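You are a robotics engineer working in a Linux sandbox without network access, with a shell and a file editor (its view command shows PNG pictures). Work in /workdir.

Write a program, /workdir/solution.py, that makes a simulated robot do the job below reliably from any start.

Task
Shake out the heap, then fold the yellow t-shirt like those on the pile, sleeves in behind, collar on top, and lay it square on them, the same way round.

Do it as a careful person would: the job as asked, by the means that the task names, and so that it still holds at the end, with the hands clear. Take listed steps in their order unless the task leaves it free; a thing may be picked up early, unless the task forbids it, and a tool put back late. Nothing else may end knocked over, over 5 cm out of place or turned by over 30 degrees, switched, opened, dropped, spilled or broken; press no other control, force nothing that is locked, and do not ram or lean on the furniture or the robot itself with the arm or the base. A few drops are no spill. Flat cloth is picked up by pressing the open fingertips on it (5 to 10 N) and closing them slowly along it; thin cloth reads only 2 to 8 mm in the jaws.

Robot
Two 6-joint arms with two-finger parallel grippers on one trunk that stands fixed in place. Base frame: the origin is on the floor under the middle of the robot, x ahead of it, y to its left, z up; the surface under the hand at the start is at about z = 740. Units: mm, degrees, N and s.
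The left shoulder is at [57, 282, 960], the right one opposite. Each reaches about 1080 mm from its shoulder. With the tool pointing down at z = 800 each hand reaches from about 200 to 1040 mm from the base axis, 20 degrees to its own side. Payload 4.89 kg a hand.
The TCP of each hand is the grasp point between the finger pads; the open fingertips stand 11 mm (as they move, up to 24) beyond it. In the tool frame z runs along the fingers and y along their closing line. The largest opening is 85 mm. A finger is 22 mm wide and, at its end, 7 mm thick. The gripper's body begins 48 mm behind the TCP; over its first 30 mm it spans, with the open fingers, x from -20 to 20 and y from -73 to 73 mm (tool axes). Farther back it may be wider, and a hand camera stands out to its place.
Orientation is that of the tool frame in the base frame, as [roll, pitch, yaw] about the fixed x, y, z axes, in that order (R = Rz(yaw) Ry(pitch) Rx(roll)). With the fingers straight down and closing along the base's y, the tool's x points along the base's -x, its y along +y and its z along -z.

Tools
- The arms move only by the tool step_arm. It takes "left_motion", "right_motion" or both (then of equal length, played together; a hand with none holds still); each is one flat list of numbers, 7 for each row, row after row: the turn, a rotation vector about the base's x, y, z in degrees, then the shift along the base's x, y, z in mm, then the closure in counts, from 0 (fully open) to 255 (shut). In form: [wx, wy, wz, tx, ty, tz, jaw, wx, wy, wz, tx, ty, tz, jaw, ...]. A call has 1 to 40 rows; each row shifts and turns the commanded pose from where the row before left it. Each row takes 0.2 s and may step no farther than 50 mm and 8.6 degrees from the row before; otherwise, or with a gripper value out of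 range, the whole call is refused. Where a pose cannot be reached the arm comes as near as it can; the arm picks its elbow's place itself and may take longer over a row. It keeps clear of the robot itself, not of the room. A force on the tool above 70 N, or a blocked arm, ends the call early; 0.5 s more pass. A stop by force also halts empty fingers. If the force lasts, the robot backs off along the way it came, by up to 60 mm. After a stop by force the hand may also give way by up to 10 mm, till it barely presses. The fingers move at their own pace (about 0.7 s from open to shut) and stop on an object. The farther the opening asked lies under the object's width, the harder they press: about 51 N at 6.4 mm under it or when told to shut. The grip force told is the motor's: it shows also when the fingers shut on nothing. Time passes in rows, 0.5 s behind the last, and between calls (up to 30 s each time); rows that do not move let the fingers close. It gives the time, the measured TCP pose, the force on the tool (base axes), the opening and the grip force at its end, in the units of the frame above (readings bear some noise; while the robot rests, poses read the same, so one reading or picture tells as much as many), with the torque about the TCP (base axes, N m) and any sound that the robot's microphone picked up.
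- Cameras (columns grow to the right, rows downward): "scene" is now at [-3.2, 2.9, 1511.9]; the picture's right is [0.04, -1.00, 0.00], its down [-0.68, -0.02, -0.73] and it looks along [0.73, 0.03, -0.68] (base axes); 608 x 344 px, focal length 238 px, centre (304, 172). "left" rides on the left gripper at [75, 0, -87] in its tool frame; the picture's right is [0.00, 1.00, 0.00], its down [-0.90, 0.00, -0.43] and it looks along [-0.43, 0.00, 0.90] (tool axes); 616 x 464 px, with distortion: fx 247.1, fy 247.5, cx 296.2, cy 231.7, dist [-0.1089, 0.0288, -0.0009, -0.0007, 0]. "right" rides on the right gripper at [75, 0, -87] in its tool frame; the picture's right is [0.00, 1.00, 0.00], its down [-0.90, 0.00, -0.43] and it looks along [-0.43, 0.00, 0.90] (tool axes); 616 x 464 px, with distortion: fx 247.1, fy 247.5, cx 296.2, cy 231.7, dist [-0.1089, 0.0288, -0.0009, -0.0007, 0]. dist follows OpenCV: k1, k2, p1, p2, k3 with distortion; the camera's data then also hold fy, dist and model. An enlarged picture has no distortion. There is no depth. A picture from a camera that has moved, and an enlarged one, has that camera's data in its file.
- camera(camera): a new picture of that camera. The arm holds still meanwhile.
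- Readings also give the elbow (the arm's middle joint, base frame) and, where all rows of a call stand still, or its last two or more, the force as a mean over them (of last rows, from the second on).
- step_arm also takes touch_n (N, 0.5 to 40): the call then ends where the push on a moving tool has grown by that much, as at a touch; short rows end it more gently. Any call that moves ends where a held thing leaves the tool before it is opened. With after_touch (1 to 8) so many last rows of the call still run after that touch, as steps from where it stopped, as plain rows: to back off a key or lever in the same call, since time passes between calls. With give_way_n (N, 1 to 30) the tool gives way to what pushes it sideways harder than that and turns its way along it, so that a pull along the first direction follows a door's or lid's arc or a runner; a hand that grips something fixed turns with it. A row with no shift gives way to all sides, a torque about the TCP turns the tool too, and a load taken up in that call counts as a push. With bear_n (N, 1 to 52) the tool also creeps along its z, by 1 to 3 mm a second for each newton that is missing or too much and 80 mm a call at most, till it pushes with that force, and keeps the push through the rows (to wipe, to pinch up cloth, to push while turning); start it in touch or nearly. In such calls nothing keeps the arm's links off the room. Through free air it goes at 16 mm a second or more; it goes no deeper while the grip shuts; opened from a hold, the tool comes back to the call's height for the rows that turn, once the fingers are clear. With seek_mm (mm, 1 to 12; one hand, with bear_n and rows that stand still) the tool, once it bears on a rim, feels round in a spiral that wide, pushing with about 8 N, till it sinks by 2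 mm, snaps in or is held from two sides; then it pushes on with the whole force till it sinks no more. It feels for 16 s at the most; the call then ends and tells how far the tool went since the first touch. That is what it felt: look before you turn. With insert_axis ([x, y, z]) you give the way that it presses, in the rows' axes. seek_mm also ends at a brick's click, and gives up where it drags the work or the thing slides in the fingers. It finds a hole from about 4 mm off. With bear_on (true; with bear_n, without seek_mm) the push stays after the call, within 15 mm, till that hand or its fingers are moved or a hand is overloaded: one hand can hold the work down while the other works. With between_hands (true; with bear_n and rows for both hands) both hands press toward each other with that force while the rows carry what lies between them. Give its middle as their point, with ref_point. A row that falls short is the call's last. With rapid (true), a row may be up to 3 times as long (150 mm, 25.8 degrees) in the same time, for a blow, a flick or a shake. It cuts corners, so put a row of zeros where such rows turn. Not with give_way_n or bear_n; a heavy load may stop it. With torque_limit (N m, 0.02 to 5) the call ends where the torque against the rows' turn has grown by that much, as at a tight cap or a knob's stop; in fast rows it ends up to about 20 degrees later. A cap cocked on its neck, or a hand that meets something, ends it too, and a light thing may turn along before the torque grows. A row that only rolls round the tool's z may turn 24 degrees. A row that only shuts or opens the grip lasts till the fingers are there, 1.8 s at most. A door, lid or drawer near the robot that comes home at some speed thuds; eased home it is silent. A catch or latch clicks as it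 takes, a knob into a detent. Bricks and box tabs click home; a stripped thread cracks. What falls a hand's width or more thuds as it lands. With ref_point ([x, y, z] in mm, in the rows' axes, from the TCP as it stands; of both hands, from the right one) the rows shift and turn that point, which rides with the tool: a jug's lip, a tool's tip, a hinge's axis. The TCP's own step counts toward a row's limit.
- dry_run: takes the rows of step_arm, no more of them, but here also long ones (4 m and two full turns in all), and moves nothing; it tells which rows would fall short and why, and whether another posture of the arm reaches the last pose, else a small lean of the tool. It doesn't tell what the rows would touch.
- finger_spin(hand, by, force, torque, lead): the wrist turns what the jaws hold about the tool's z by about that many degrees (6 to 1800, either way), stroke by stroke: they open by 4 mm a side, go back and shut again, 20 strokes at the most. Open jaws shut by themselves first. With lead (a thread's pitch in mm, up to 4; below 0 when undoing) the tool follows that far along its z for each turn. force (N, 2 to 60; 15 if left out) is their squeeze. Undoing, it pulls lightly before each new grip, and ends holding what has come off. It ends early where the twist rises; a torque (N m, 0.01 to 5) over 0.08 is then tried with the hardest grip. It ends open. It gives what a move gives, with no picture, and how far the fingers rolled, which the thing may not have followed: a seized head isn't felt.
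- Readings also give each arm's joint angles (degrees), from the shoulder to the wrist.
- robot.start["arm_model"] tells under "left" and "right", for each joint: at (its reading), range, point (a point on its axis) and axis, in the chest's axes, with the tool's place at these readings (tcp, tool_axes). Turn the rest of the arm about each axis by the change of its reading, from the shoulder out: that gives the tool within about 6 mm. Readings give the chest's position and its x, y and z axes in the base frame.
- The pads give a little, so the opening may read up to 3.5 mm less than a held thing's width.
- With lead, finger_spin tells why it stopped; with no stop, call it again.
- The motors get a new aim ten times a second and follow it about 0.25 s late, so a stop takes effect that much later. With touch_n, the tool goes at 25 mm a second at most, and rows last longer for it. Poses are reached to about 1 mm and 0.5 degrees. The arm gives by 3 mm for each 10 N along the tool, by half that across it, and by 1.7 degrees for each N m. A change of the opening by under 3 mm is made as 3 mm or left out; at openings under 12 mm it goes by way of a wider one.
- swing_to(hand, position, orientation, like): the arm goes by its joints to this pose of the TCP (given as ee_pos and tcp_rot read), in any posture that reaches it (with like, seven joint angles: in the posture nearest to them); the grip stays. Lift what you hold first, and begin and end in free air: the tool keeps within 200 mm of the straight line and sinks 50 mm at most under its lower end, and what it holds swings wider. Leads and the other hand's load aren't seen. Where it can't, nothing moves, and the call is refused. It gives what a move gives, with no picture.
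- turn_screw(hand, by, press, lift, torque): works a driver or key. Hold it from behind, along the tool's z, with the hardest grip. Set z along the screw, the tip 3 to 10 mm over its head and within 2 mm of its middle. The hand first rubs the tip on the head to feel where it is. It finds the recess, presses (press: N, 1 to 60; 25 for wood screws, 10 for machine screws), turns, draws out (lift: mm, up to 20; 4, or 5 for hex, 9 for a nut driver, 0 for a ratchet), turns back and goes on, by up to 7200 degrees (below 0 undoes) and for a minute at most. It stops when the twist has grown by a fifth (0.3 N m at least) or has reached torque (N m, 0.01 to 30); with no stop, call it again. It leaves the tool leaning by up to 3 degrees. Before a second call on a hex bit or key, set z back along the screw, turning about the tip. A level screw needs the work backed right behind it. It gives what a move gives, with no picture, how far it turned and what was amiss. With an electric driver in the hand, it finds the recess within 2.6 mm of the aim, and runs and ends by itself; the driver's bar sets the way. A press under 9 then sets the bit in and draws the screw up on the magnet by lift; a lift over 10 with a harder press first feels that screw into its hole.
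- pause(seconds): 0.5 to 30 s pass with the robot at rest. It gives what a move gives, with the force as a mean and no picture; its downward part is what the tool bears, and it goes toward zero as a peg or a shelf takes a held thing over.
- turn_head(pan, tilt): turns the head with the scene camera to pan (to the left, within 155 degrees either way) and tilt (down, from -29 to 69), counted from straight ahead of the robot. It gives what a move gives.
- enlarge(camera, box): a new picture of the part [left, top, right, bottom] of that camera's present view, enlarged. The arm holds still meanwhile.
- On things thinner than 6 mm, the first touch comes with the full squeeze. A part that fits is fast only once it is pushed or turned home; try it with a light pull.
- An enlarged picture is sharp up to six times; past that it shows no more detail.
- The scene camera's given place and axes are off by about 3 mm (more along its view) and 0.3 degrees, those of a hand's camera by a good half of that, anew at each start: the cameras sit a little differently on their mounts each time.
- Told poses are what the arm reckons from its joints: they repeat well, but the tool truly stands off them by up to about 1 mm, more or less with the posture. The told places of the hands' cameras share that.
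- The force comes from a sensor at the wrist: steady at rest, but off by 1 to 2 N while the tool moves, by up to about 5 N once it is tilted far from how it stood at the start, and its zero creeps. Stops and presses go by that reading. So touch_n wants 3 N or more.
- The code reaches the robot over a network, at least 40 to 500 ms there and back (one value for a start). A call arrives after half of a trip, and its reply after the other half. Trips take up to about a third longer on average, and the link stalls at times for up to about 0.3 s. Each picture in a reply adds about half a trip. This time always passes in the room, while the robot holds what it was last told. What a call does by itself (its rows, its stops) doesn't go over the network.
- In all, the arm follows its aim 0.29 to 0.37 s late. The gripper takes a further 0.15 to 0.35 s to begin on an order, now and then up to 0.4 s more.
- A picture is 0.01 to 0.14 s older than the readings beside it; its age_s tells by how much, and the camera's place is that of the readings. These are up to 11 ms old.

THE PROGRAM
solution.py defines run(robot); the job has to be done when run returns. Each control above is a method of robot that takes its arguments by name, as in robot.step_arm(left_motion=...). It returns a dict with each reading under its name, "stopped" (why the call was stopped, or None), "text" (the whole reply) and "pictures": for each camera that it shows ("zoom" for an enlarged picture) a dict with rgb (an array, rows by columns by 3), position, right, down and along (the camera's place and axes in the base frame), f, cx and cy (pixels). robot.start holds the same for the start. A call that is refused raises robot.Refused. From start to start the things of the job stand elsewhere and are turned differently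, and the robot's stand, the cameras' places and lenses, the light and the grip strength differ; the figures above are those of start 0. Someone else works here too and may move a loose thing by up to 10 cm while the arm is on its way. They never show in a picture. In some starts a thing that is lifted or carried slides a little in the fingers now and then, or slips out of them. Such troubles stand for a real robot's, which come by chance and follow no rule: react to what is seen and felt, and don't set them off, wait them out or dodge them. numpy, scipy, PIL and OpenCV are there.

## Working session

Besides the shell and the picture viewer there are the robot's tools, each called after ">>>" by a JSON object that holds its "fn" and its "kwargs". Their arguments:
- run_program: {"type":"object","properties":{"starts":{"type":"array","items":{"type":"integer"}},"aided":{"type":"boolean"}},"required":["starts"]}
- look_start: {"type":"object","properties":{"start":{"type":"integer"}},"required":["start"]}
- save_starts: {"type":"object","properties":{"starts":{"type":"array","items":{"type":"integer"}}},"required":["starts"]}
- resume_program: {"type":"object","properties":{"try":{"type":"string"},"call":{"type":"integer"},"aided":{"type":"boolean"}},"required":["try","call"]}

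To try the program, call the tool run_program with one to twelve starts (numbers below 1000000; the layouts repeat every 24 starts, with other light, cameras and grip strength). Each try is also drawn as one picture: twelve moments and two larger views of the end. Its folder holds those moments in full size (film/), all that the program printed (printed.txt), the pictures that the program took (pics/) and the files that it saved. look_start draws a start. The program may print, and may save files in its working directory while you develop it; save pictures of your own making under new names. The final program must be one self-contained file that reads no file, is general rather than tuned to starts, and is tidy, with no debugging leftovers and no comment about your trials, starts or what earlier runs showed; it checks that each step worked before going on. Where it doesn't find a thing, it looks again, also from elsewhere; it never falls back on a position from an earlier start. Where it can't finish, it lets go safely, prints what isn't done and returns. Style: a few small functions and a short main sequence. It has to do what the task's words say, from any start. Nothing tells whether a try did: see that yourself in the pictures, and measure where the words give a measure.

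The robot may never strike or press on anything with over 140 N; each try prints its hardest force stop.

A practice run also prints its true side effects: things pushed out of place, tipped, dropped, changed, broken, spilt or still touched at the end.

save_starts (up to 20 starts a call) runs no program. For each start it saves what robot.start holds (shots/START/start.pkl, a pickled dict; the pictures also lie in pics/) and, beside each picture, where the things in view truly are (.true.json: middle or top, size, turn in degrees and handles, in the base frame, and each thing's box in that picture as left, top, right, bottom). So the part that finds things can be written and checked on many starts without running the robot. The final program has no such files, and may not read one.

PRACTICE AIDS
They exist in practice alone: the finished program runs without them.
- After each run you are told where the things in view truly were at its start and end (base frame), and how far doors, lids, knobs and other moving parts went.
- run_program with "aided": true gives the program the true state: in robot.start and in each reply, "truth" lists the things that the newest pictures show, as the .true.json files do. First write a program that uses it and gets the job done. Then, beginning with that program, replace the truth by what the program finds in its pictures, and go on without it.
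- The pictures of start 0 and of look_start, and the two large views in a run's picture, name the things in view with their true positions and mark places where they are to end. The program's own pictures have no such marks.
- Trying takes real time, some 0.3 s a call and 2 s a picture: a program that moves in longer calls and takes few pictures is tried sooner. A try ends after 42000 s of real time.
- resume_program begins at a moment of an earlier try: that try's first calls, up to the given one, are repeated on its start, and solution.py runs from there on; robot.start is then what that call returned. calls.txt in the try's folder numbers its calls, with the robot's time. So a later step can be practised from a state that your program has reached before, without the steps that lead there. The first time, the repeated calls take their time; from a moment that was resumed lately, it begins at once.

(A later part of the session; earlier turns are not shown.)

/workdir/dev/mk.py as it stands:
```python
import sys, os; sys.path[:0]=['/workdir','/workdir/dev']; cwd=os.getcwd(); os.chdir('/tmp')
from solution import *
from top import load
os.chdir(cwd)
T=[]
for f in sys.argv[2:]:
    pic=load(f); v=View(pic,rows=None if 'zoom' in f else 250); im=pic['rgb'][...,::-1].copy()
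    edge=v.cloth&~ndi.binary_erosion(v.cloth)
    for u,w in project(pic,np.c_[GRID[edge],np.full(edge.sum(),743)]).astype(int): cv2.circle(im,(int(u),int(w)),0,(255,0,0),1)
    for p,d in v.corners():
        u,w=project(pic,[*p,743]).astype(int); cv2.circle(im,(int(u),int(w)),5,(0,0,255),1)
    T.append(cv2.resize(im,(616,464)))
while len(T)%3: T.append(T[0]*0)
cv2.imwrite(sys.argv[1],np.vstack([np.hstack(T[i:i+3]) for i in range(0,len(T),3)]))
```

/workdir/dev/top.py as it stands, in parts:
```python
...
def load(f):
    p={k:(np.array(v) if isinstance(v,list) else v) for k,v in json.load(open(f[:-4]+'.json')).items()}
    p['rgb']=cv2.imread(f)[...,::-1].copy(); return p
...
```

View /workdir/runs/011_start8/film.png

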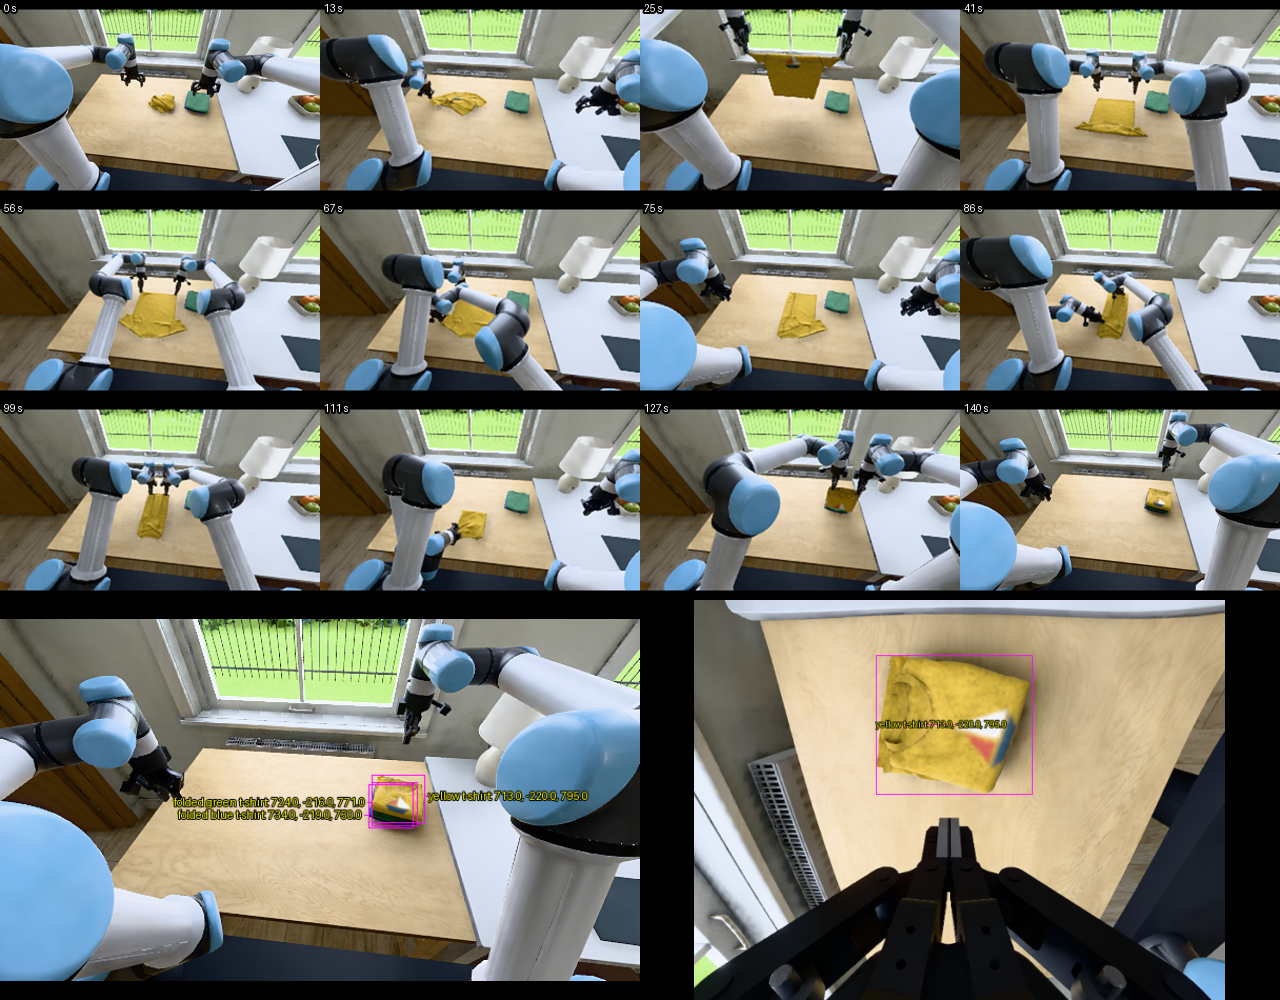

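```bash
cd /workdir; cat runs/011_start8/printed.txt; cut -c1-300 runs/011_start8/log.txt | head -60; python3 - <<'E'
import json
for s in range(24):
    T=json.load(open(f'shots/{s}/pics/000_scene.true.json'))['things']
    print(s,[(t['name'][:14],t.get('centre'),t.get('yaw')) for t in T])
print(json.load(open(f'shots/8/pics/000_scene.true.json')))
E
```

```text
8 {'short': 18, 'tries': 'ADF', 'lmax': 20, 'twist': 0, 'ftilt': 45, 'stroke': 1, 'lat': 62}
  TRUTH  ABCD [[633, 46, 743], [693, 58, 742], [701, -15, 741], [680, 177, 742]] N [742, 74, 742] c [688, 54, 762] open 0.22 top 805.0 corners [[577, 70, 755], [663, -38, 756], [799, 52, 750], [669, 181, 745]]
park[3] t=2.3 w=6 | l [430, 470, 1000, 0, 0, 0, 85] d[0.5, 0.6, -0.2] F[-0.1, -0.3, 0.6] gap 85.3 gf 0.1 | r [430, -470, 1000, 0, 0, 0, 85] d[-0.3, 0.4, 0.2] F[-0.2, 0.9, -0.3] gap 85.3 gf 0.0
  TRUTH  ABCD [[633, 46, 743], [693, 58, 742], [701, -15, 741], [680, 177, 742]] N [742, 74, 742] c [688, 54, 762] open 0.22 top 805.0 corners [[577, 70, 755], [663, -38, 756], [799, 52, 750], [669, 181, 745]]
{'centre': array([ 713.00488281, -216.30076599]), 'a': array([ 0.98893634, -0.14834052]), 'length': 222.4117889404297, 'width': 177.90965270996094, 'filled': [np.int64(545), np.int64(779)]}
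  TRUTH heap ABCD [[633, 46, 743], [693, 58, 742], [701, -15, 741], [680, 177, 742]] N [742, 74, 742] c [688, 54, 762] open 0.22 top 805.0 corners [[577, 70, 755], [663, -38, 756], [799, 52, 750], [669, 181, 745]]
over[4] t=5.4 w=16 | l [680, 177, 840, -4, 0, 0, 28] d[-0.4, -0.3, 0.1] F[-0.1, 0.4, 0.5] gap 28.1 gf 0.1
  corner left [680. 181.] [672. 181.] -94 -96
down[3] t=7.2 w=30 | l [672, 177, 741, -5, 0, 0, 28] d[0.7, 0.0, 1.8] F[-2.0, 1.2, 6.5] gap 28.1 gf 0.1
close[3] t=9.3 w=76 | l [671, 163, 743, -5, 0, 0, 0] d[0.0, 0.3, 0.1] F[-0.2, 2.1, 5.5] gap 2.1 gf 60.6
drag[9] t=12.8 w=153 | l [666, 494, 775, -5, 0, 0, 0] d[0.1, -1.5, -2.7] F[0.1, 0.0, 0.6] gap 2.1 gf 60.7
  TRUTH dragged ABCD [[616, 159, 744], [683, 160, 741], [710, 36, 749], [674, 491, 771]] N [798, 274, 742] c [668, 248, 753] open 0.52 top 788.0 corners [[532, 198, 750], [702, 29, 747], [806, 331, 742], [653, 495, 767]]
over[5] t=15.2 w=205 | r [708, 35, 840, 3, 0, 0, 36] d[-0.8, 1.5, -0.2] F[0.0, -0.4, -0.9] gap 35.9 gf 0.0
  corner right [708.  27.] [702.  27.] 93 95
down[3] t=16.9 w=242 | r [701, 35, 741, 5, 0, 0, 36] d[0.4, -0.9, 0.8] F[-0.3, 0.1, 0.5] gap 35.9 gf 0.1
close[3] t=19.0 w=289 | r [700, 53, 742, 5, 0, 0, 0] d[0.9, -0.7, 0.1] F[-1.0, -0.9, 6.5] gap 2.1 gf 60.6
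rise[13] t=22.7 w=376 | l [620, 334, 1190, -90, 0, 0, 0] d[-0.1, -0.5, -0.4] F[0.2, 0.4, 0.0] gap 2.1 gf 59.5 | r [620, -107, 1190, 90, 0, 0, 0] d[-0.3, -0.2, -2.3] F[0.1, 0.6, -1.1] gap 2.1 gf 60.2
stretch[9] t=25.3 w=424 | l [620, 414, 1190, -90, 0, 0, 0] d[0.1, -44.9, 0.0] F[-0.1, -1.9, 0.1] gap 2.1 gf 60.7 | r [620, -186, 1190, 90, 0, 0, 0] d[-0.6, 44.9, -1.4] F[-0.2, 2.6, -0.6] gap 2.1 gf 60.2
half 247.1261710256943
shake[6] t=29.2 w=499 | l [620, 361, 1170, -90, 0, 0, 0] d[-0.4, 1.0, 0.7] F[-0.3, -0.8, -0.1] gap 2.1 gf 61.1 | r [620, -133, 1170, 90, 0, 0, 0] d[0.5, 0.0, -0.3] F[0.0, 1.0, -1.0] gap 2.1 gf 60.7
lay[14] t=33.8 w=594 | l [415, 361, 754, -90, 0, 0, 0] d[-0.3, 0.4, -0.6] F[0.2, -0.3, 0.9] gap 2.1 gf 60.5 | r [415, -133, 754, 90, 0, 0, 0] d[0.5, 0.5, 1.0] F[0.3, 0.8, -0.7] gap 2.1 gf 60.2
open[1] t=35.5 w=624 | l [415, 361, 753, -90, 0, 0, 24] d[0.7, -0.4, 0.2] F[0.0, 0.3, 0.5] gap 23.9 gf 0.1 | r [415, -133, 755, 90, 0, 0, 24] d[0.0, 0.0, 0.0] F[0.1, -0.1, -0.4] gap 23.9 gf 0.2
away[8] t=38.0 w=640 | l [430, 470, 1000, 0, 0, 0, 24] d[-0.0, -0.1, -0.2] F[-0.4, 0.4, -0.4] gap 23.9 gf 0.1 | r [430, -470, 1000, 0, 0, 0, 24] d[0.0, 0.0, -0.1] F[-0.9, 0.0, -0.1] gap 23.9 gf 0.0
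  TRUTH laid ABCD [[719, 281, 743], [716, -35, 748], [411, -119, 760], [418, 354, 754]] N [489, 122, 746] c [513, 125, 746] open 0.74 top 766.0 corners [[414, 372, 754], [403, -127, 747], [716, -35, 748], [719, 281, 743]]
{'a': array([ 0.99974638, -0.02252072]), 'l': array([0.02252072, 0.99974638]), 'mid': np.float64(136.40139547425713), 'width': np.float64(321.6146854256901), 'end': np.float64(723.1201509511017), 'length': np.float64(326.12192205150984), 'fill': np.float64(0.9717695473251029)}
over[5] t=41.1 w=648 | l [722, 265, 840, -91, 0, 0, 32] d[-0.5, -0.6, 0.7] F[-0.1, 0.0, 0.7] gap 32.0 gf 0.0 | r [720, -25, 840, 89, 0, 0, 32] d[-0.6, 0.0, -0.4] F[0.1, -0.6, 0.0] gap 32.0 gf 0.1
  match left [-4.  4.] 0.012
  match right [-4. -2.] 0.016
down[3] t=43.3 w=663 | l [718, 269, 741, -91, 0, 0, 32] d[0.2, 0.5, 0.5] F[-0.3, 0.5, 2.6] gap 32.0 gf 0.1 | r [716, -27, 741, 89, 0, 0, 32] d[0.7, -0.2, 0.6] F[-0.1, -0.5, 1.1] gap 32.0 gf 0.3
close[3] t=45.4 w=707 | l [702, 269, 742, -91, 0, 0, 0] d[1.4, -0.7, 0.4] F[2.0, 0.0, 6.2] gap 1.6 gf 59.9 | r [700, -26, 742, 89, 0, 0, 0] d[0.7, 0.4, 0.3] F[2.0, 0.6, 6.2] gap 1.6 gf 60.7
rise[11] t=49.4 w=781 | l [368, 264, 1056, -90, 0, 0, 0] d[-0.3, -0.1, -3.3] F[0.0, 0.5, -0.2] gap 1.6 gf 60.3 | r [368, -37, 1056, 90, 0, 0, 0] d[-0.2, -0.4, -2.8] F[0.1, 0.4, -0.6] gap 1.6 gf 60.2
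lay[13] t=53.8 w=859 | l [785, 264, 751, -90, -50, 0, 0] d[-0.8, 0.4, 0.1] F[0.9, 0.3, 3.2] gap 1.6 gf 60.6 | r [785, -37, 751, 90, -50, 0, 0] d[-0.5, -0.1, -0.4] F[-0.4, -0.5, -0.8] gap 1.6 gf 60.5
open[1] t=55.5 w=882 | l [784, 264, 756, -90, -50, 0, 24] d[-0.2, 0.5, -0.2] F[1.6, 0.4, 2.6] gap 23.7 gf 0.0 | r [784, -37, 755, 90, -50, 0, 24] d[-0.0, 0.3, 0.1] F[-0.2, -0.1, -0.7] gap 23.7 gf 0.0
away[8] t=58.9 w=899 | l [430, 470, 1000, 0, 0, 0, 24] d[0.5, 0.2, 0.6] F[0.6, 0.2, 0.4] gap 23.7 gf 0.1 | r [430, -470, 1000, 0, 0, 0, 24] d[1.2, -0.9, 0.6] F[-0.2, 0.6, 0.0] gap 23.7 gf 0.1
  TRUTH flat ABCD [[792, 276, 742], [791, -46, 748], [451, -120, 746], [472, 355, 746]] N [376, 124, 742] c [570, 120, 743] open 0.98 top 759.0 corners [[474, 367, 748], [451, -120, 746], [791, -46, 748], [792, 276, 742]]
{'a': array([ 0.99892789, -0.04629324]), 'l': array([0.04629324, 0.99892789]), 'mid': np.float64(146.73774821963235), 'width': np.float64(320.30386550846947), 'end': np.float64(794.6152733155382), 'length': np.float64(443.2414275732069), 'fill': np.float64(0.9628455284552846)}
over[8] t=61.8 w=905 | l [786, 266, 840, -3, 0, 0, 32] d[-1.1, 0.1, -0.2] F[-0.1, 0.4, 0.1] gap 31.7 gf 0.0 | r [481, 362, 840, -3, 0, 0, 32] d[-2.2, -5.8, 0.3] F[-0.6, 0.3, -0.5] gap 31.7 gf 0.0
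  match left [0. 0.] 0.008
  match right [0. 0.] 0.005
down[3] t=64.8 w=935 | l [786, 266, 741, -3, 0, 0, 32] d[0.3, -0.5, 0.5] F[-0.1, 1.0, 4.0] gap 31.7 gf 0.0 | r [481, 362, 741, -3, 0, 0, 32] d[1.3, -0.2, 0.8] F[-0.1, 0.2, 1.8] gap 31.7 gf 0.2
close[3] t=66.9 w=982 | l [785, 250, 742, -3, 0, 0, 0] d[-0.3, 0.6, 0.9] F[0.1, 2.8, 6.5] gap 2.3 gf 61.0 | r [480, 346, 742, -3, 0, 0, 0] d[-0.3, 1.0, 0.4] F[0.0, 1.5, 6.0] gap 2.3 gf 60.6
fold[10] t=69.7 w=1054 | l [780, 152, 752, -3, 2, 50, 0] d[0.2, -1.0, -2.6] F[-1.0, 2.5, 2.3] gap 2.3 gf 60.3 | r [467, 85, 752, -3, 2, 50, 0] d[-0.2, -1.6, -2.8] F[-0.8, 0.7, 1.2] gap 2.3 gf 60.9
open[1] t=71.5 w=1101 | l [780, 151, 756, -3, 2, 50, 24] d[-0.2, 0.2, -0.3] F[-0.6, 2.1, 2.8] gap 23.9 gf 0.1 | r [467, 83, 756, -3, 2, 50, 24] d[0.5, 0.7, -0.5] F[-1.6, 1.0, 1.5] gap 24.4 gf 0.0
away[8] t=74.8 w=1130 | l [430, 470, 1000, 0, 0, 0, 24] d[-0.3, -0.3, 0.3] F[0.5, 0.2, 0.2] gap 24.4 gf 0.1 | r [430, -470, 1000, 0, 0, 0, 24] d[-0.2, -0.2, 0.4] F[-0.5, 0.7, -0.9] gap 24.4 gf 0.0
  TRUTH side ABCD [[788, 139, 762], [790, -47, 748], [452, -122, 745], [464, 68, 759]] N [376, 120, 742] c [569, 86, 745] open 0.74 top 763.0 corners [[384, 208, 747], [452, -122, 745], [790, -47, 748], [805, 185, 753]]
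{'a': array([ 0.99842785, -0.05605197]), 'l': array([0.05605197, 0.99842785]), 'mid': np.float64(116.14922986607249), 'width': np.float64(248.64320298120114), 'end': np.float64(795.8657866645018), 'length': np.float64(448.06955423946465), 'fill': np.float64(0.9364200760409372)}
over[6] t=78.0 w=1141 | l [462, -124, 840, -3, 0, 0, 32] d[0.6, 0.2, 0.3] F[-0.3, 0.6, 0.6] gap 32.5 gf 0.0 | r [773, -44, 840, -3, 0, 0, 32] d[-0.6, 0.1, 0.3] F[-0.4, -0.1, -0.2] gap 32.5 gf 0.1
  match right [-2.  0.] 0.01
  match left [0. 2.] 0.005
down[3] t=80.2 w=1156 | l [462, -122, 741, -3, 0, 0, 32] d[0.5, 0.3, 0.5] F[-0.7, 0.4, 2.4] gap 32.5 gf 0.2 | r [771, -44, 741, -3, 0, 0, 32] d[0.3, -0.1, 0.8] F[-0.3, -0.4, 1.8] gap 32.5 gf 0.1
close[3] t=82.3 w=1211 | l [463, -106, 742, -3, 0, 0, 0] d[0.6, -0.8, 0.7] F[-0.3, -2.1, 7.0] gap 2.1 gf 60.4 | r [772, -28, 742, -3, 0, 0, 0] d[0.5, -0.5, 0.2] F[-0.1, -0.3, 4.8] gap 2.3 gf 60.3
fold[10] t=86.1 w=1327 | l [479, 173, 755, -3, -3, -50, 0] d[-2.1, 0.9, -2.9] F[0.5, -1.2, 2.0] gap 2.1 gf 60.9 | r [777, 58, 755, -3, -3, -50, 0] d[-0.6, 0.5, -3.1] F[0.3, 0.5, 0.2] gap 2.3 gf 60.9
open[1] t=87.8 w=1367 | l [477, 174, 759, -3, -3, -50, 24] d[0.2, -0.1, 0.0] F[-0.1, -1.3, 1.1] gap 23.9 gf 0.0 | r [776, 58, 757, -3, -3, -50, 24] d[0.0, 0.0, 0.0] F[0.8, 0.6, -0.1] gap 24.4 gf 0.0
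away[9] t=90.5 w=1392 | l [430, 470, 1000, 0, 0, 0, 24] d[-0.5, -0.2, 0.1] F[-0.2, -0.4, 0.3] gap 23.9 gf 0.2 | r [430, -470, 1000, 0, 0, 0, 24] d[-1.0, 0.2, -0.2] F[-0.3, 0.2, -0.3] gap 24.4 gf 0.1
  TRUTH side ABCD [[790, 144, 762], [792, 69, 756], [471, 182, 754], [469, 85, 760]] N [376, 122, 742] c [573, 117, 747] open 0.53 top 769.0 corners [[361, 71, 747], [797, 18, 753], [806, 190, 753], [384, 209, 748]]
{'a': array([ 0.99939965, -0.03464585]), 'l': array([0.03464585, 0.99939965]), 'mid': np.float64(135.96120701718723), 'width': np.float64(185.98982535559176), 'end': np.float64(801.6042183414147), 'length': np.float64(449.9168132927429), 'fill': np.float64(0.9481169732087622)}
mid 135.96120701718723 139.64944476845443
over[6] t=93.8 w=1401 | l [798, 172, 840, -92, 0, 0, 36] d[0.1, 0.4, 0.7] F[0.2, -0.3, 0.1] gap 35.9 gf 0.1 | r [800, 44, 840, 88, 0, 0, 36] d[0.9, -0.7, 0.0] F[-0.6, -0.1, -0.1] gap 36.4 gf 0.0
  match left [-2.  0.] 0.022
  match right [-4. -4.] 0.024
0 [('yellow t-shirt', [802.0, 50.0, 762.0], None)]
1 [('yellow t-shirt', [787.0, -67.0, 762.0], None), ('folded green t', [741.0, -353.0, 771.0], -90.0), ('folded blue t-', [751.0, -350.0, 750.0], -92.0)]
2 [('yellow t-shirt', [693.0, -56.0, 762.0], None), ('folded green t', [692.0, -318.0, 771.0], -92.0), ('folded blue t-', [702.0, -317.0, 750.0], -94.0)]
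3 [('yellow t-shirt', [688.0, -204.0, 762.0], None), ('folded green t', [712.0, -466.0, 771.0], -89.0), ('folded blue t-', [722.0, -462.0, 750.0], -92.0)]
4 [('yellow t-shirt', [757.0, -215.0, 762.0], None), ('folded green t', [748.0, -430.0, 771.0], -89.0), ('folded blue t-', [758.0, -426.0, 750.0], -92.0)]
5 [('yellow t-shirt', [718.0, 58.0, 762.0], None), ('folded green t', [859.0, -230.0, 771.0], -78.0), ('folded blue t-', [869.0, -217.0, 750.0], -80.0)]
6 [('yellow t-shirt', [685.0, -69.0, 762.0], None), ('folded green t', [751.0, -330.0, 771.0], -74.0), ('folded blue t-', [760.0, -318.0, 750.0], -77.0)]
7 [('yellow t-shirt', [804.0, 10.0, 762.0], None), ('folded green t', [682.0, -211.0, 771.0], -93.0), ('folded blue t-', [692.0, -211.0, 750.0], -96.0)]
8 [('yellow t-shirt', [688.0, 54.0, 762.0], None), ('folded green t', [724.0, -216.0, 771.0], -101.0), ('folded blue t-', [734.0, -219.0, 750.0], -103.0)]
9 [('yellow t-shirt', [755.0, 65.0, 762.0], None), ('folded green t', [724.0, -229.0, 771.0], -74.0), ('folded blue t-', [734.0, -217.0, 750.0], -77.0)]
10 [('yellow t-shirt', [710.0, -353.0, 762.0], None), ('folded green t', [598.0, -563.0, 771.0], -92.0), ('folded blue t-', [608.0, -562.0, 750.0], -95.0)]
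11 [('yellow t-shirt', [786.0, 3.0, 762.0], None), ('folded green t', [736.0, -230.0, 771.0], -103.0), ('folded blue t-', [745.0, -230.0, 750.0], -106.0)]
12 [('yellow t-shirt', [803.0, 56.0, 762.0], None), ('folded green t', [652.0, -235.0, 771.0], -96.0), ('folded blue t-', [662.0, -237.0, 750.0], -98.0)]
13 [('yellow t-shirt', [786.0, 4.0, 762.0], None), ('folded green t', [655.0, -227.0, 771.0], -100.0), ('folded blue t-', [665.0, -230.0, 750.0], -102.0)]
14 [('yellow t-shirt', [733.0, 42.0, 762.0], None), ('folded green t', [810.0, -240.0, 771.0], -87.0), ('folded blue t-', [821.0, -235.0, 750.0], -90.0)]
15 [('yellow t-shirt', [770.0, 60.0, 762.0], None), ('folded green t', [820.0, -242.0, 771.0], -100.0), ('folded blue t-', [830.0, -245.0, 750.0], -102.0)]
16 [('yellow t-shirt', [768.0, 14.0, 762.0], None), ('folded green t', [869.0, -237.0, 771.0], -91.0)]
17 [('yellow t-shirt', [757.0, 24.0, 762.0], None), ('folded green t', [742.0, -287.0, 771.0], -92.0), ('folded blue t-', [752.0, -286.0, 750.0], -94.0)]
18 [('yellow t-shirt', [833.0, 68.0, 762.0], None), ('folded green t', [875.0, -228.0, 771.0], -95.0), ('folded blue t-', [885.0, -230.0, 750.0], -98.0)]
19 [('yellow t-shirt', [685.0, -109.0, 762.0], None), ('folded green t', [653.0, -347.0, 771.0], -95.0), ('folded blue t-', [663.0, -349.0, 750.0], -97.0), ('table lamp swi', [836.0, -750.0, 842.0], None)]
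20 [('yellow t-shirt', [781.0, -62.0, 762.0], None), ('folded green t', [913.0, -329.0, 771.0], -84.0), ('folded blue t-', [925.0, -320.0, 750.0], -86.0)]
21 [('yellow t-shirt', [750.0, -110.0, 762.0], None)]
22 [('yellow t-shirt', [795.0, 25.0, 762.0], None), ('folded green t', [924.0, -242.0, 771.0], -100.0), ('folded blue t-', [934.0, -244.0, 750.0], -102.0)]
23 [('yellow t-shirt', [806.0, -55.0, 762.0], None), ('folded green t', [855.0, -270.0, 771.0], -103.0), ('folded blue t-', [864.0, -271.0, 750.0], -105.0)]
{'time_s': 0.0, 'things': [{'name': 'yellow t-shirt', 'centre': [688.0, 54.0, 762.0], 'corners': [[577.0, 70.0, 755.0], [663.0, -38.0, 756.0], [799.0, 52.0, 750.0], [669.0, 181.0, 745.0]], 'top_z': 805.0, 'own_corners': [[633.0, 46.0, 743.0], [693.0, 58.0, 742.0], [701.0, -15.0, 741.0], [680.0, 177.0, 742.0]], 'lies_open': 0.22, 'neck': [742.0, 74.0, 742.0], 'box': [282, 159, 333, 198]}, {'name': 'folded green t-shirt', 'centre': [724.0, -216.0, 771.0], 'size': [189.0, 229.0, 21.0], 'yaw': -101.0, 'tilt': 0, 'foot_top_z': [761.0, 782.0], 'box': [353, 154, 398, 196]}, {'name': 'folded blue t-shirt', 'centre': [734.0, -219.0, 750.0], 'size': [189.0, 229.0, 21.0], 'yaw': -103.0, 'tilt': 0, 'foot_top_z': [738.0, 762.0], 'box': [350, 157, 392, 198]}]}
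```

```bash
cd /workdir; for s in 1 3 22 8 16; do ls runs/011_start$s/pics/*.png | xargs -n1 basename | tr '\n' ' '; echo; done; cat dev/sheet.py dev/top.py; cut -c1-260 runs/011_start1/log.txt | tail -n 16
```

```text
000_left.png 000_right.png 000_scene.png 002_zoom.png 003_zoom.png 006_left.png 011_zoom.png 013_right.png 026_zoom.png 029_left.png 030_right.png 040_zoom.png 042_left.png 043_right.png 052_zoom.png 054_right.png 055_left.png 064_zoom.png 067_left.png 068_right.png 077_right.png 080_zoom.png 082_left.png 084_right.png 090_zoom.png 092_zoom.png 095_zoom.png 099_zoom.png 101_right.png 
000_left.png 000_right.png 000_scene.png 002_zoom.png 003_zoom.png 006_left.png 011_zoom.png 013_right.png 025_zoom.png 028_left.png 029_right.png 038_zoom.png 040_left.png 041_right.png 049_zoom.png 052_right.png 053_left.png 060_zoom.png 063_left.png 064_right.png 074_right.png 076_zoom.png 078_left.png 079_right.png 086_zoom.png 089_zoom.png 091_zoom.png 095_zoom.png 100_zoom.png 102_right.png 
000_left.png 000_right.png 000_scene.png 002_zoom.png 003_zoom.png 005_left.png 010_zoom.png 013_right.png 025_zoom.png 028_left.png 029_right.png 039_zoom.png 041_left.png 042_right.png 050_zoom.png 053_right.png 054_left.png 062_zoom.png 064_left.png 065_right.png 075_right.png 077_zoom.png 080_left.png 081_right.png 087_zoom.png 092_zoom.png 094_left.png 095_right.png 101_zoom.png 103_zoom.png 106_zoom.png 109_zoom.png 114_zoom.png 116_right.png 
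000_left.png 000_right.png 000_scene.png 002_zoom.png 003_zoom.png 006_left.png 011_zoom.png 013_right.png 025_zoom.png 028_left.png 029_right.png 038_zoom.png 041_left.png 042_right.png 050_zoom.png 052_right.png 053_left.png 061_zoom.png 064_left.png 065_right.png 074_right.png 077_zoom.png 079_left.png 080_right.png 086_zoom.png 089_zoom.png 091_zoom.png 095_zoom.png 097_right.png 
000_left.png 000_right.png 000_scene.png 002_zoom.png 003_zoom.png 005_left.png 010_zoom.png 013_right.png 026_zoom.png 
import sys, glob, cv2, numpy as np, os
# usage: sheet.py out cols width files...
out, cols, W = sys.argv[1], int(sys.argv[2]), int(sys.argv[3])
ims=[]
for f in sys.argv[4:]:
    im=cv2.imread(f); h,w=im.shape[:2]
    ims.append((f,im))
H=int(W*max(min(im.shape[0]/im.shape[1],1.0) for f,im in ims))
T=[]
for f,im in ims:
    s=min(W/im.shape[1],H/im.shape[0]); im=cv2.resize(im,None,fx=s,fy=s,interpolation=cv2.INTER_AREA if s<1 else cv2.INTER_CUBIC)
    t=np.zeros((H,W,3),np.uint8); t[:im.shape[0],:im.shape[1]]=im[:H,:W]
    p=f.split('/'); lab=(p[1].split('_start')[-1] if len(p)>2 else '')+' '+os.path.basename(f)[:-4]
    cv2.putText(t,lab,(3,14),0,0.5,(0,0,0),3); cv2.putText(t,lab,(3,14),0,0.5,(255,255,255),1); T.append(t)
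while len(T)%cols: T.append(np.zeros((H,W,3),np.uint8))
cv2.imwrite(out,np.vstack([np.hstack(T[i:i+cols]) for i in range(0,len(T),cols)]))
import numpy as np, cv2, json, pickle
def project(pic, P):
    d = np.asarray(P, float) - pic['position']
    z = d @ pic['along']; x=(d @ pic['right'])/z; y=(d @ pic['down'])/z
    if 'dist' in pic:
        k1,k2,p1,p2,_=pic['dist']; r2=x*x+y*y; g=1+k1*r2+k2*r2*r2
        x,y=x*g+2*p1*x*y+p2*(r2+2*x*x), y*g+p1*(r2+2*y*y)+2*p2*x*y
    uv=np.stack([pic['cx'] + pic['f']*x, pic['cy'] + pic.get('fy', pic['f'])*y], -1)
    uv[z<=1]=-1e4
    return uv
def load(f):
    p={k:(np.array(v) if isinstance(v,list) else v) for k,v in json.load(open(f[:-4]+'.json')).items()}
    p['rgb']=cv2.imread(f)[...,::-1].copy(); return p
def topview(pic, x0,x1,y0,y1,mm=1,z=741):
    X,Y=np.meshgrid(np.arange(x1,x0,-mm),np.arange(y1,y0,-mm),indexing='ij')
    uv=project(pic,np.dstack([X,Y,np.full_like(X,z)]).astype(float)).astype(np.float32)
    return cv2.remap(pic['rgb'],uv[...,0],uv[...,1],cv2.INTER_CUBIC)
  match right [6. 0.] 0.018 [362. -59.] [368. -59.]
down[3] t=127.3 w=1805 | l [381, 65, 744, -91, 12, 0, 51] d[0.6, -0.3, 0.1] F[-0.6, -0.8, 0.4] gap 50.8 gf 0.3 | r [389, -60, 744, 89, 12, 0, 51] d[-0.8, 0.0, -0.3] F[1.2, -0.9, 1.0] gap 51.7 gf 0.4
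press[3] t=129.0 w=1844 | l [381, 65, 743, -91, 12, 0, 51] d[-0.1, -0.0, -0.8] F[-2.9, 0.5, 10.3] gap 51.1 gf 3.0 | r [389, -60, 743, 89, 12, 0, 51] d[-0.6, 0.3, -0.2] F[-2.0, -1.1, 9.0] gap 52.0 gf 2.3
  z {'left': np.float64(0.18779339357422487), 'right': np.float64(0.7625610938341651)}
close[6] t=131.5 w=1930 | l [404, 64, 741, -91, 12, 0, 0] d[-0.3, -0.2, 4.6] F[-2.1, -2.1, 10.6] gap 4.9 gf 57.9 | r [412, -60, 742, 89, 12, 0, 0] d[1.7, 0.5, 6.1] F[2.1, -0.2, 14.3] gap 7.2 gf 51.1
lift[4] t=133.4 w=2010 | l [447, 66, 832, -91, 0, 0, 0] d[-0.3, 0.4, -4.3] F[-0.8, -2.3, -0.7] gap 4.3 gf 58.7 | r [445, -62, 832, 89, 0, 0, 0] d[-2.4, -0.2, -5.5] F[0.0, 1.3, -1.4] gap 6.5 gf 48.4
  TRUTH lifted ABCD [[446, 43, 829], [442, -33, 846], [470, 60, 771], [469, -44, 775]] N [435, 11, 838] c [496, 1, 774] open 0.2 top 853.0 corners [[445, -93, 837], [575, -98, 748], [582, 84, 755], [439, 93, 830]]
delta 0 Lg 184.10294359900718
lift[14] t=138.1 w=2150 | l [591, -288, 995, -90, 0, 0, 0] d[-0.1, -0.5, 0.0] F[0.2, -1.7, -0.4] gap 4.3 gf 58.9 | r [591, -416, 995, 90, 0, 0, 0] d[0.5, -0.7, 0.4] F[0.1, 1.5, -0.8] gap 6.5 gf 48.0
  TRUTH carried ABCD [[591, -311, 999], [591, -387, 1015], [595, -296, 928], [591, -399, 930]] N [581, -343, 1007] c [599, -355, 911] open 0.07 top 1022.0 corners [[577, -449, 847], [608, -454, 845], [635, -273, 843], [583, -261, 995]]
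lay[12] t=142.3 w=2298 | l [811, -288, 797, -55, -37, -26, 0] d[-2.0, -1.4, 1.1] F[-2.2, -7.5, 2.8] gap 4.9 gf 58.9 | r [811, -416, 797, 90, -45, 0, 0] d[-1.1, 2.1, 0.4] F[-3.0, 4.5, 2.4] gap 6.8 gf 48.7
  TRUTH down ABCD [[821, -303, 810], [820, -383, 814], [752, -305, 792], [735, -398, 800]] N [812, -334, 816] c [734, -353, 796] open 0.22 top 826.0 corners [[645, -265, 795], [655, -449, 798], [823, -445, 813], [801, -266, 789]]
open[1] t=144.9 w=2380 | l [809, -290, 806, -55, -37, -26, 28] d[2.1, 1.7, -1.0] F[0.2, -1.9, 1.2] gap 27.5 gf 0.1 | r [809, -414, 803, 90, -45, 0, 28] d[1.5, -2.6, -0.9] F[-2.7, -0.9, -2.3] gap 27.5 gf 0.1
away[10] t=149.1 w=2427 | l [430, 470, 1000, 0, 0, 0, 28] d[0.8, -0.9, 0.3] F[0.1, 0.0, -0.5] gap 27.5 gf 0.1 | r [430, -470, 1000, 0, 0, 0, 28] d[-0.5, 0.4, 0.3] F[-0.2, -0.5, -0.4] gap 27.5 gf 0.1
  TRUTH end ABCD [[827, -313, 793], [842, -382, 796], [750, -302, 792], [735, -398, 799]] N [828, -344, 811] c [735, -354, 795] open 0.25 top 824.0 corners [[645, -264, 792], [652, -449, 790], [845, -447, 784], [824, -266, 798]]
above[4] t=151.6 w=2433 | r [740, -322, 1040, 90, 0, 0, 0] d[0.0, 0.3, 0.0] F[-0.6, 0.1, -0.1] gap 0.0 gf 47.4
```

```bash
cd /workdir; python3 dev/td.py dev/s.png 2 170 2.0 790 runs/011_start1/pics/101_right.png,741,-353 runs/011_start8/pics/097_right.png,724,-216 runs/011_start3/pics/102_right.png,712,-466 runs/011_start22/pics/116_right.png,924,-242; python3 dev/sheet.py dev/s2.png 3 520 runs/011_start8/pics/{077,086,089,091,095}_zoom.png runs/011_start8/pics/079_left.png runs/011_start22/pics/{106,109,114}_zoom.png
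```

```text
(no output)
```

View /workdir/dev/s.png

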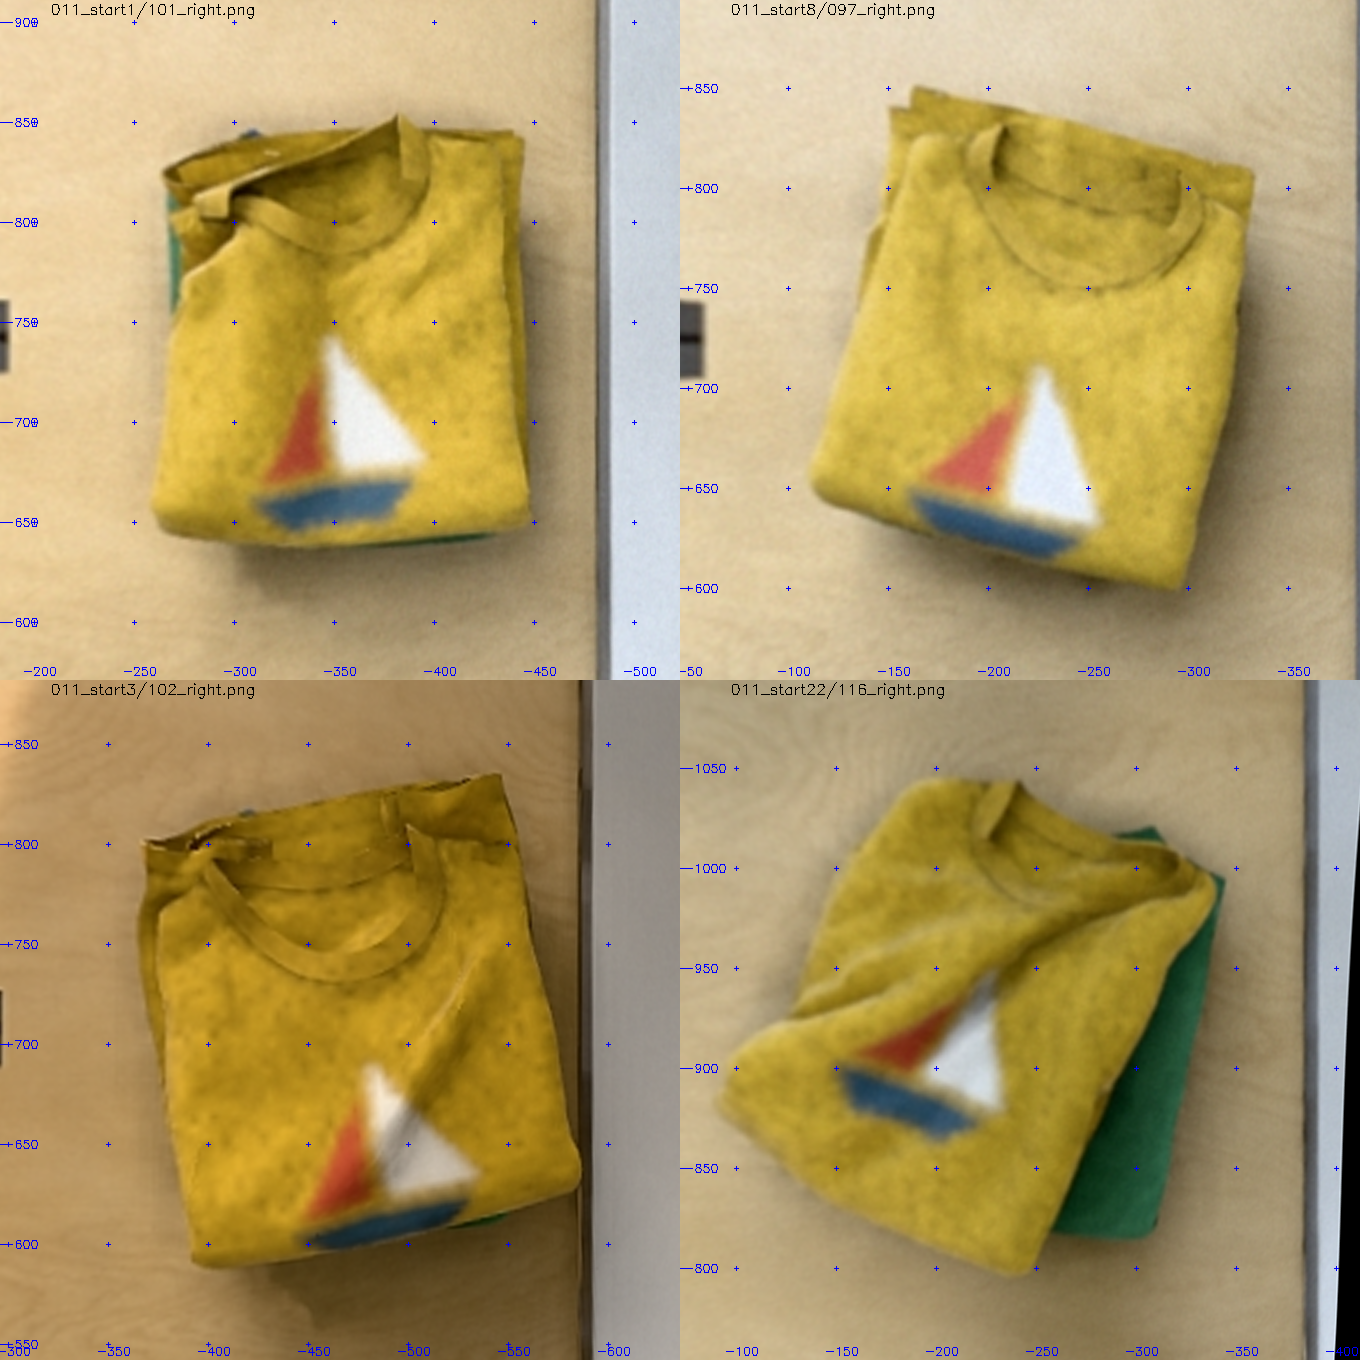

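View /workdir/dev/s2.png

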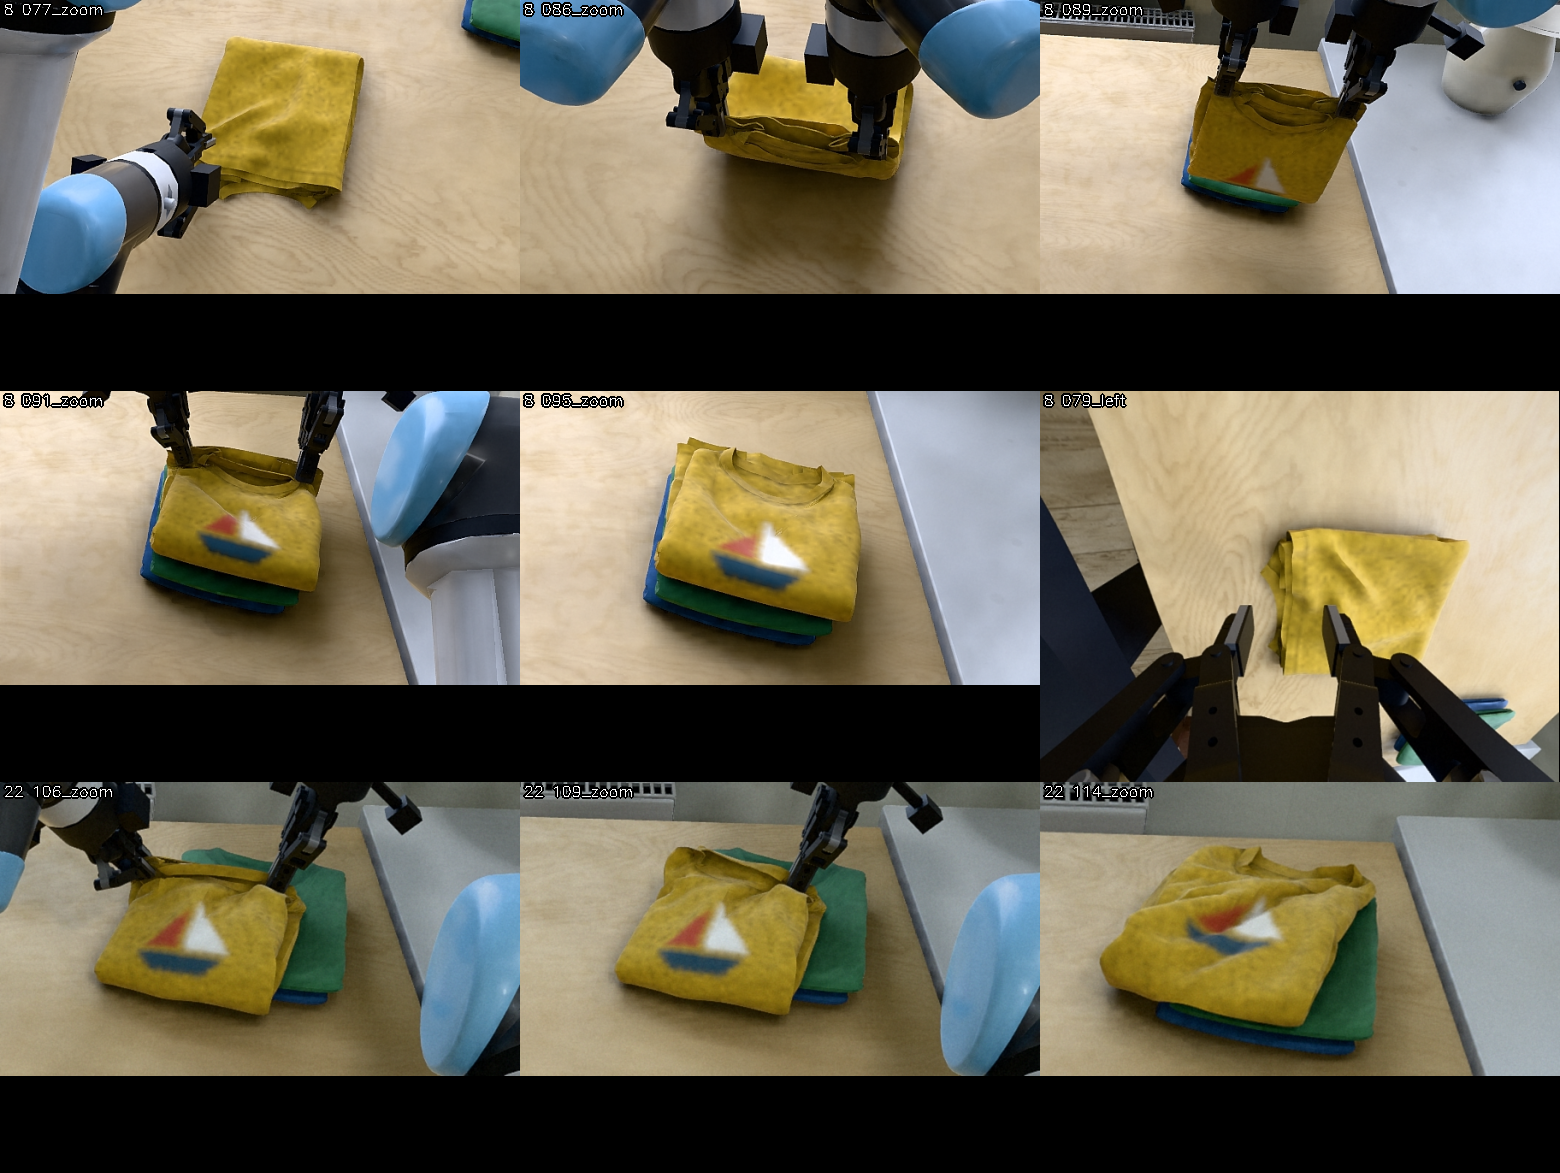

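```bash
cd /workdir; python3 dev/mk.py dev/s.png runs/011_start16/pics/{003_zoom,005_left,010_zoom,013_right,026_zoom}.png runs/011_start3/pics/{076_zoom,078_left,079_right,038_zoom}.png; cut -c1-250 runs/011_start16/log.txt | head -22
```

```text
16 {'short': 28, 'tries': 'DAF', 'lmax': 20, 'twist': 35, 'ftilt': 30, 'stroke': 1, 'lat': 62}
  TRUTH  ABCD [[726, -22, 743], [771, 20, 742], [816, -37, 741], [695, 113, 742]] N [803, 60, 742] c [768, 14, 762] open 0.22 top 805.0 corners [[666, -32, 755], [797, -77, 756], [863, 72, 750], [684, 111, 745]]
park[3] t=1.4 w=4 | l [430, 470, 1000, 0, 0, 0, 85] d[-0.0, -0.8, -0.1] F[0.0, 0.4, -0.1] gap 85.0 gf 0.1 | r [430, -470, 1000, 0, 0, 0, 85] d[0.3, 0.3, -0.3] F[0.2, -0.2, 0.0] gap 85.0 gf 0.0
  TRUTH  ABCD [[726, -22, 743], [771, 20, 742], [816, -37, 741], [695, 113, 742]] N [803, 60, 742] c [768, 14, 762] open 0.22 top 805.0 corners [[666, -32, 755], [797, -77, 756], [863, 72, 750], [684, 111, 745]]
{'centre': array([ 848.82684326, -230.80578613]), 'a': array([0.99944491, 0.03331483]), 'length': 221.87680053710938, 'width': 176.23545837402344, 'filled': [np.int64(587), np.int64(706)]}
  TRUTH heap ABCD [[726, -22, 743], [771, 20, 742], [816, -37, 741], [695, 113, 742]] N [803, 60, 742] c [768, 14, 762] open 0.22 top 805.0 corners [[666, -32, 755], [797, -77, 756], [863, 72, 750], [684, 111, 745]]
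over[4] t=4.7 w=14 | l [691, 116, 840, 30, 0, 0, 28] d[0.5, 0.4, -0.4] F[-0.2, 0.4, 0.4] gap 28.3 gf 0.0
  corner left [689. 119.] [689. 118.] -60 -65
down[3] t=6.6 w=28 | l [691, 114, 741, 28, 0, 0, 28] d[-0.9, -0.2, 1.0] F[0.3, 0.1, 2.0] gap 28.3 gf 0.2
close[3] t=8.1 w=65 | l [698, 102, 742, 28, 0, 0, 0] d[1.3, 1.0, -0.2] F[-0.9, 1.9, 6.7] gap 1.0 gf 49.6
drag[9] t=10.8 w=123 | l [533, 388, 775, 28, 0, 0, 0] d[-1.1, -1.0, -2.6] F[0.2, -0.2, -0.5] gap 1.0 gf 49.3
  TRUTH dragged ABCD [[645, 99, 745], [697, 148, 742], [771, 40, 749], [533, 392, 768]] N [731, 228, 752] c [639, 189, 755] open 0.43 top 793.0 corners [[557, 82, 752], [767, 31, 747], [801, 129, 745], [533, 392, 768]]
over[6] t=14.4 w=202 | r [763, 44, 840, 28, 0, 0, 36] d[0.5, -1.9, 0.3] F[0.0, -0.5, 0.0] gap 36.4 gf 0.2
  corner right [767.  37.] [689.  99.] 118 148
down[5] t=17.2 w=276 | r [682, 103, 741, 58, 0, 0, 36] d[0.5, 1.5, 6.1] F[0.2, -1.9, 11.8] gap 36.0 gf 0.1
close[3] t=19.4 w=356 | r [667, 113, 747, 58, 0, 0, 0] d[1.4, -1.1, 1.6] F[2.1, -1.3, 11.2] gap 6.3 gf 29.4
rise[17] t=23.7 w=482 | l [620, 314, 1190, -90, 0, 0, 0] d[0.9, 0.2, 0.3] F[0.0, -2.2, -0.4] gap 1.0 gf 49.6 | r [620, -116, 1190, 90, 0, 0, 0] d[-1.7, 0.5, -5.7] F[-0.2, 2.4, -0.7] gap 5.9 gf 26.9
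stretch[9] t=25.5 w=528 | l [620, 399, 1190, -90, 0, 0, 0] d[0.4, -75.3, -0.8] F[0.1, -4.0, -0.2] gap 1.0 gf 50.2 | r [620, -201, 1190, 90, 0, 0, 0] d[-1.4, 75.5, -3.9] F[0.4, 3.9, -0.9] gap 5.9 gf 26.9
half 216.58080849758144
shake[6] t=28.5 w=607 | l [620, 316, 1170, -90, 0, 0, 0] d[-0.4, 0.5, 1.3] F[0.8, -2.3, -0.2] gap 1.0 gf 49.4 | r [620, -117, 1170, 90, 0, 0, 0] d[-0.7, 0.1, -0.6] F[0.4, 2.4, -0.4] gap 5.9 gf 27.2
lay[14] t=32.2 w=702 | l [415, 316, 754, -90, 0, 0, 0] d[1.2, 0.1, 0.7] F[0.4, -2.6, 0.1] gap 1.0 gf 50.1 | r [415, -117, 754, 90, 0, 0, 0] d[0.5, -0.1, 1.3] F[1.0, 2.2, 1.0] gap 5.9 gf 27.8
open[1] t=35.0 w=768 | l [416, 316, 755, -90, 0, 0, 24] d[-0.5, 0.2, -0.4] F[0.4, -0.2, 0.0] gap 24.5 gf 0.1 | r [415, -117, 755, 90, 0, 0, 24] d[0.1, 1.0, -1.7] F[0.4, -0.8, 0.3] gap 24.1 gf 0.0
```

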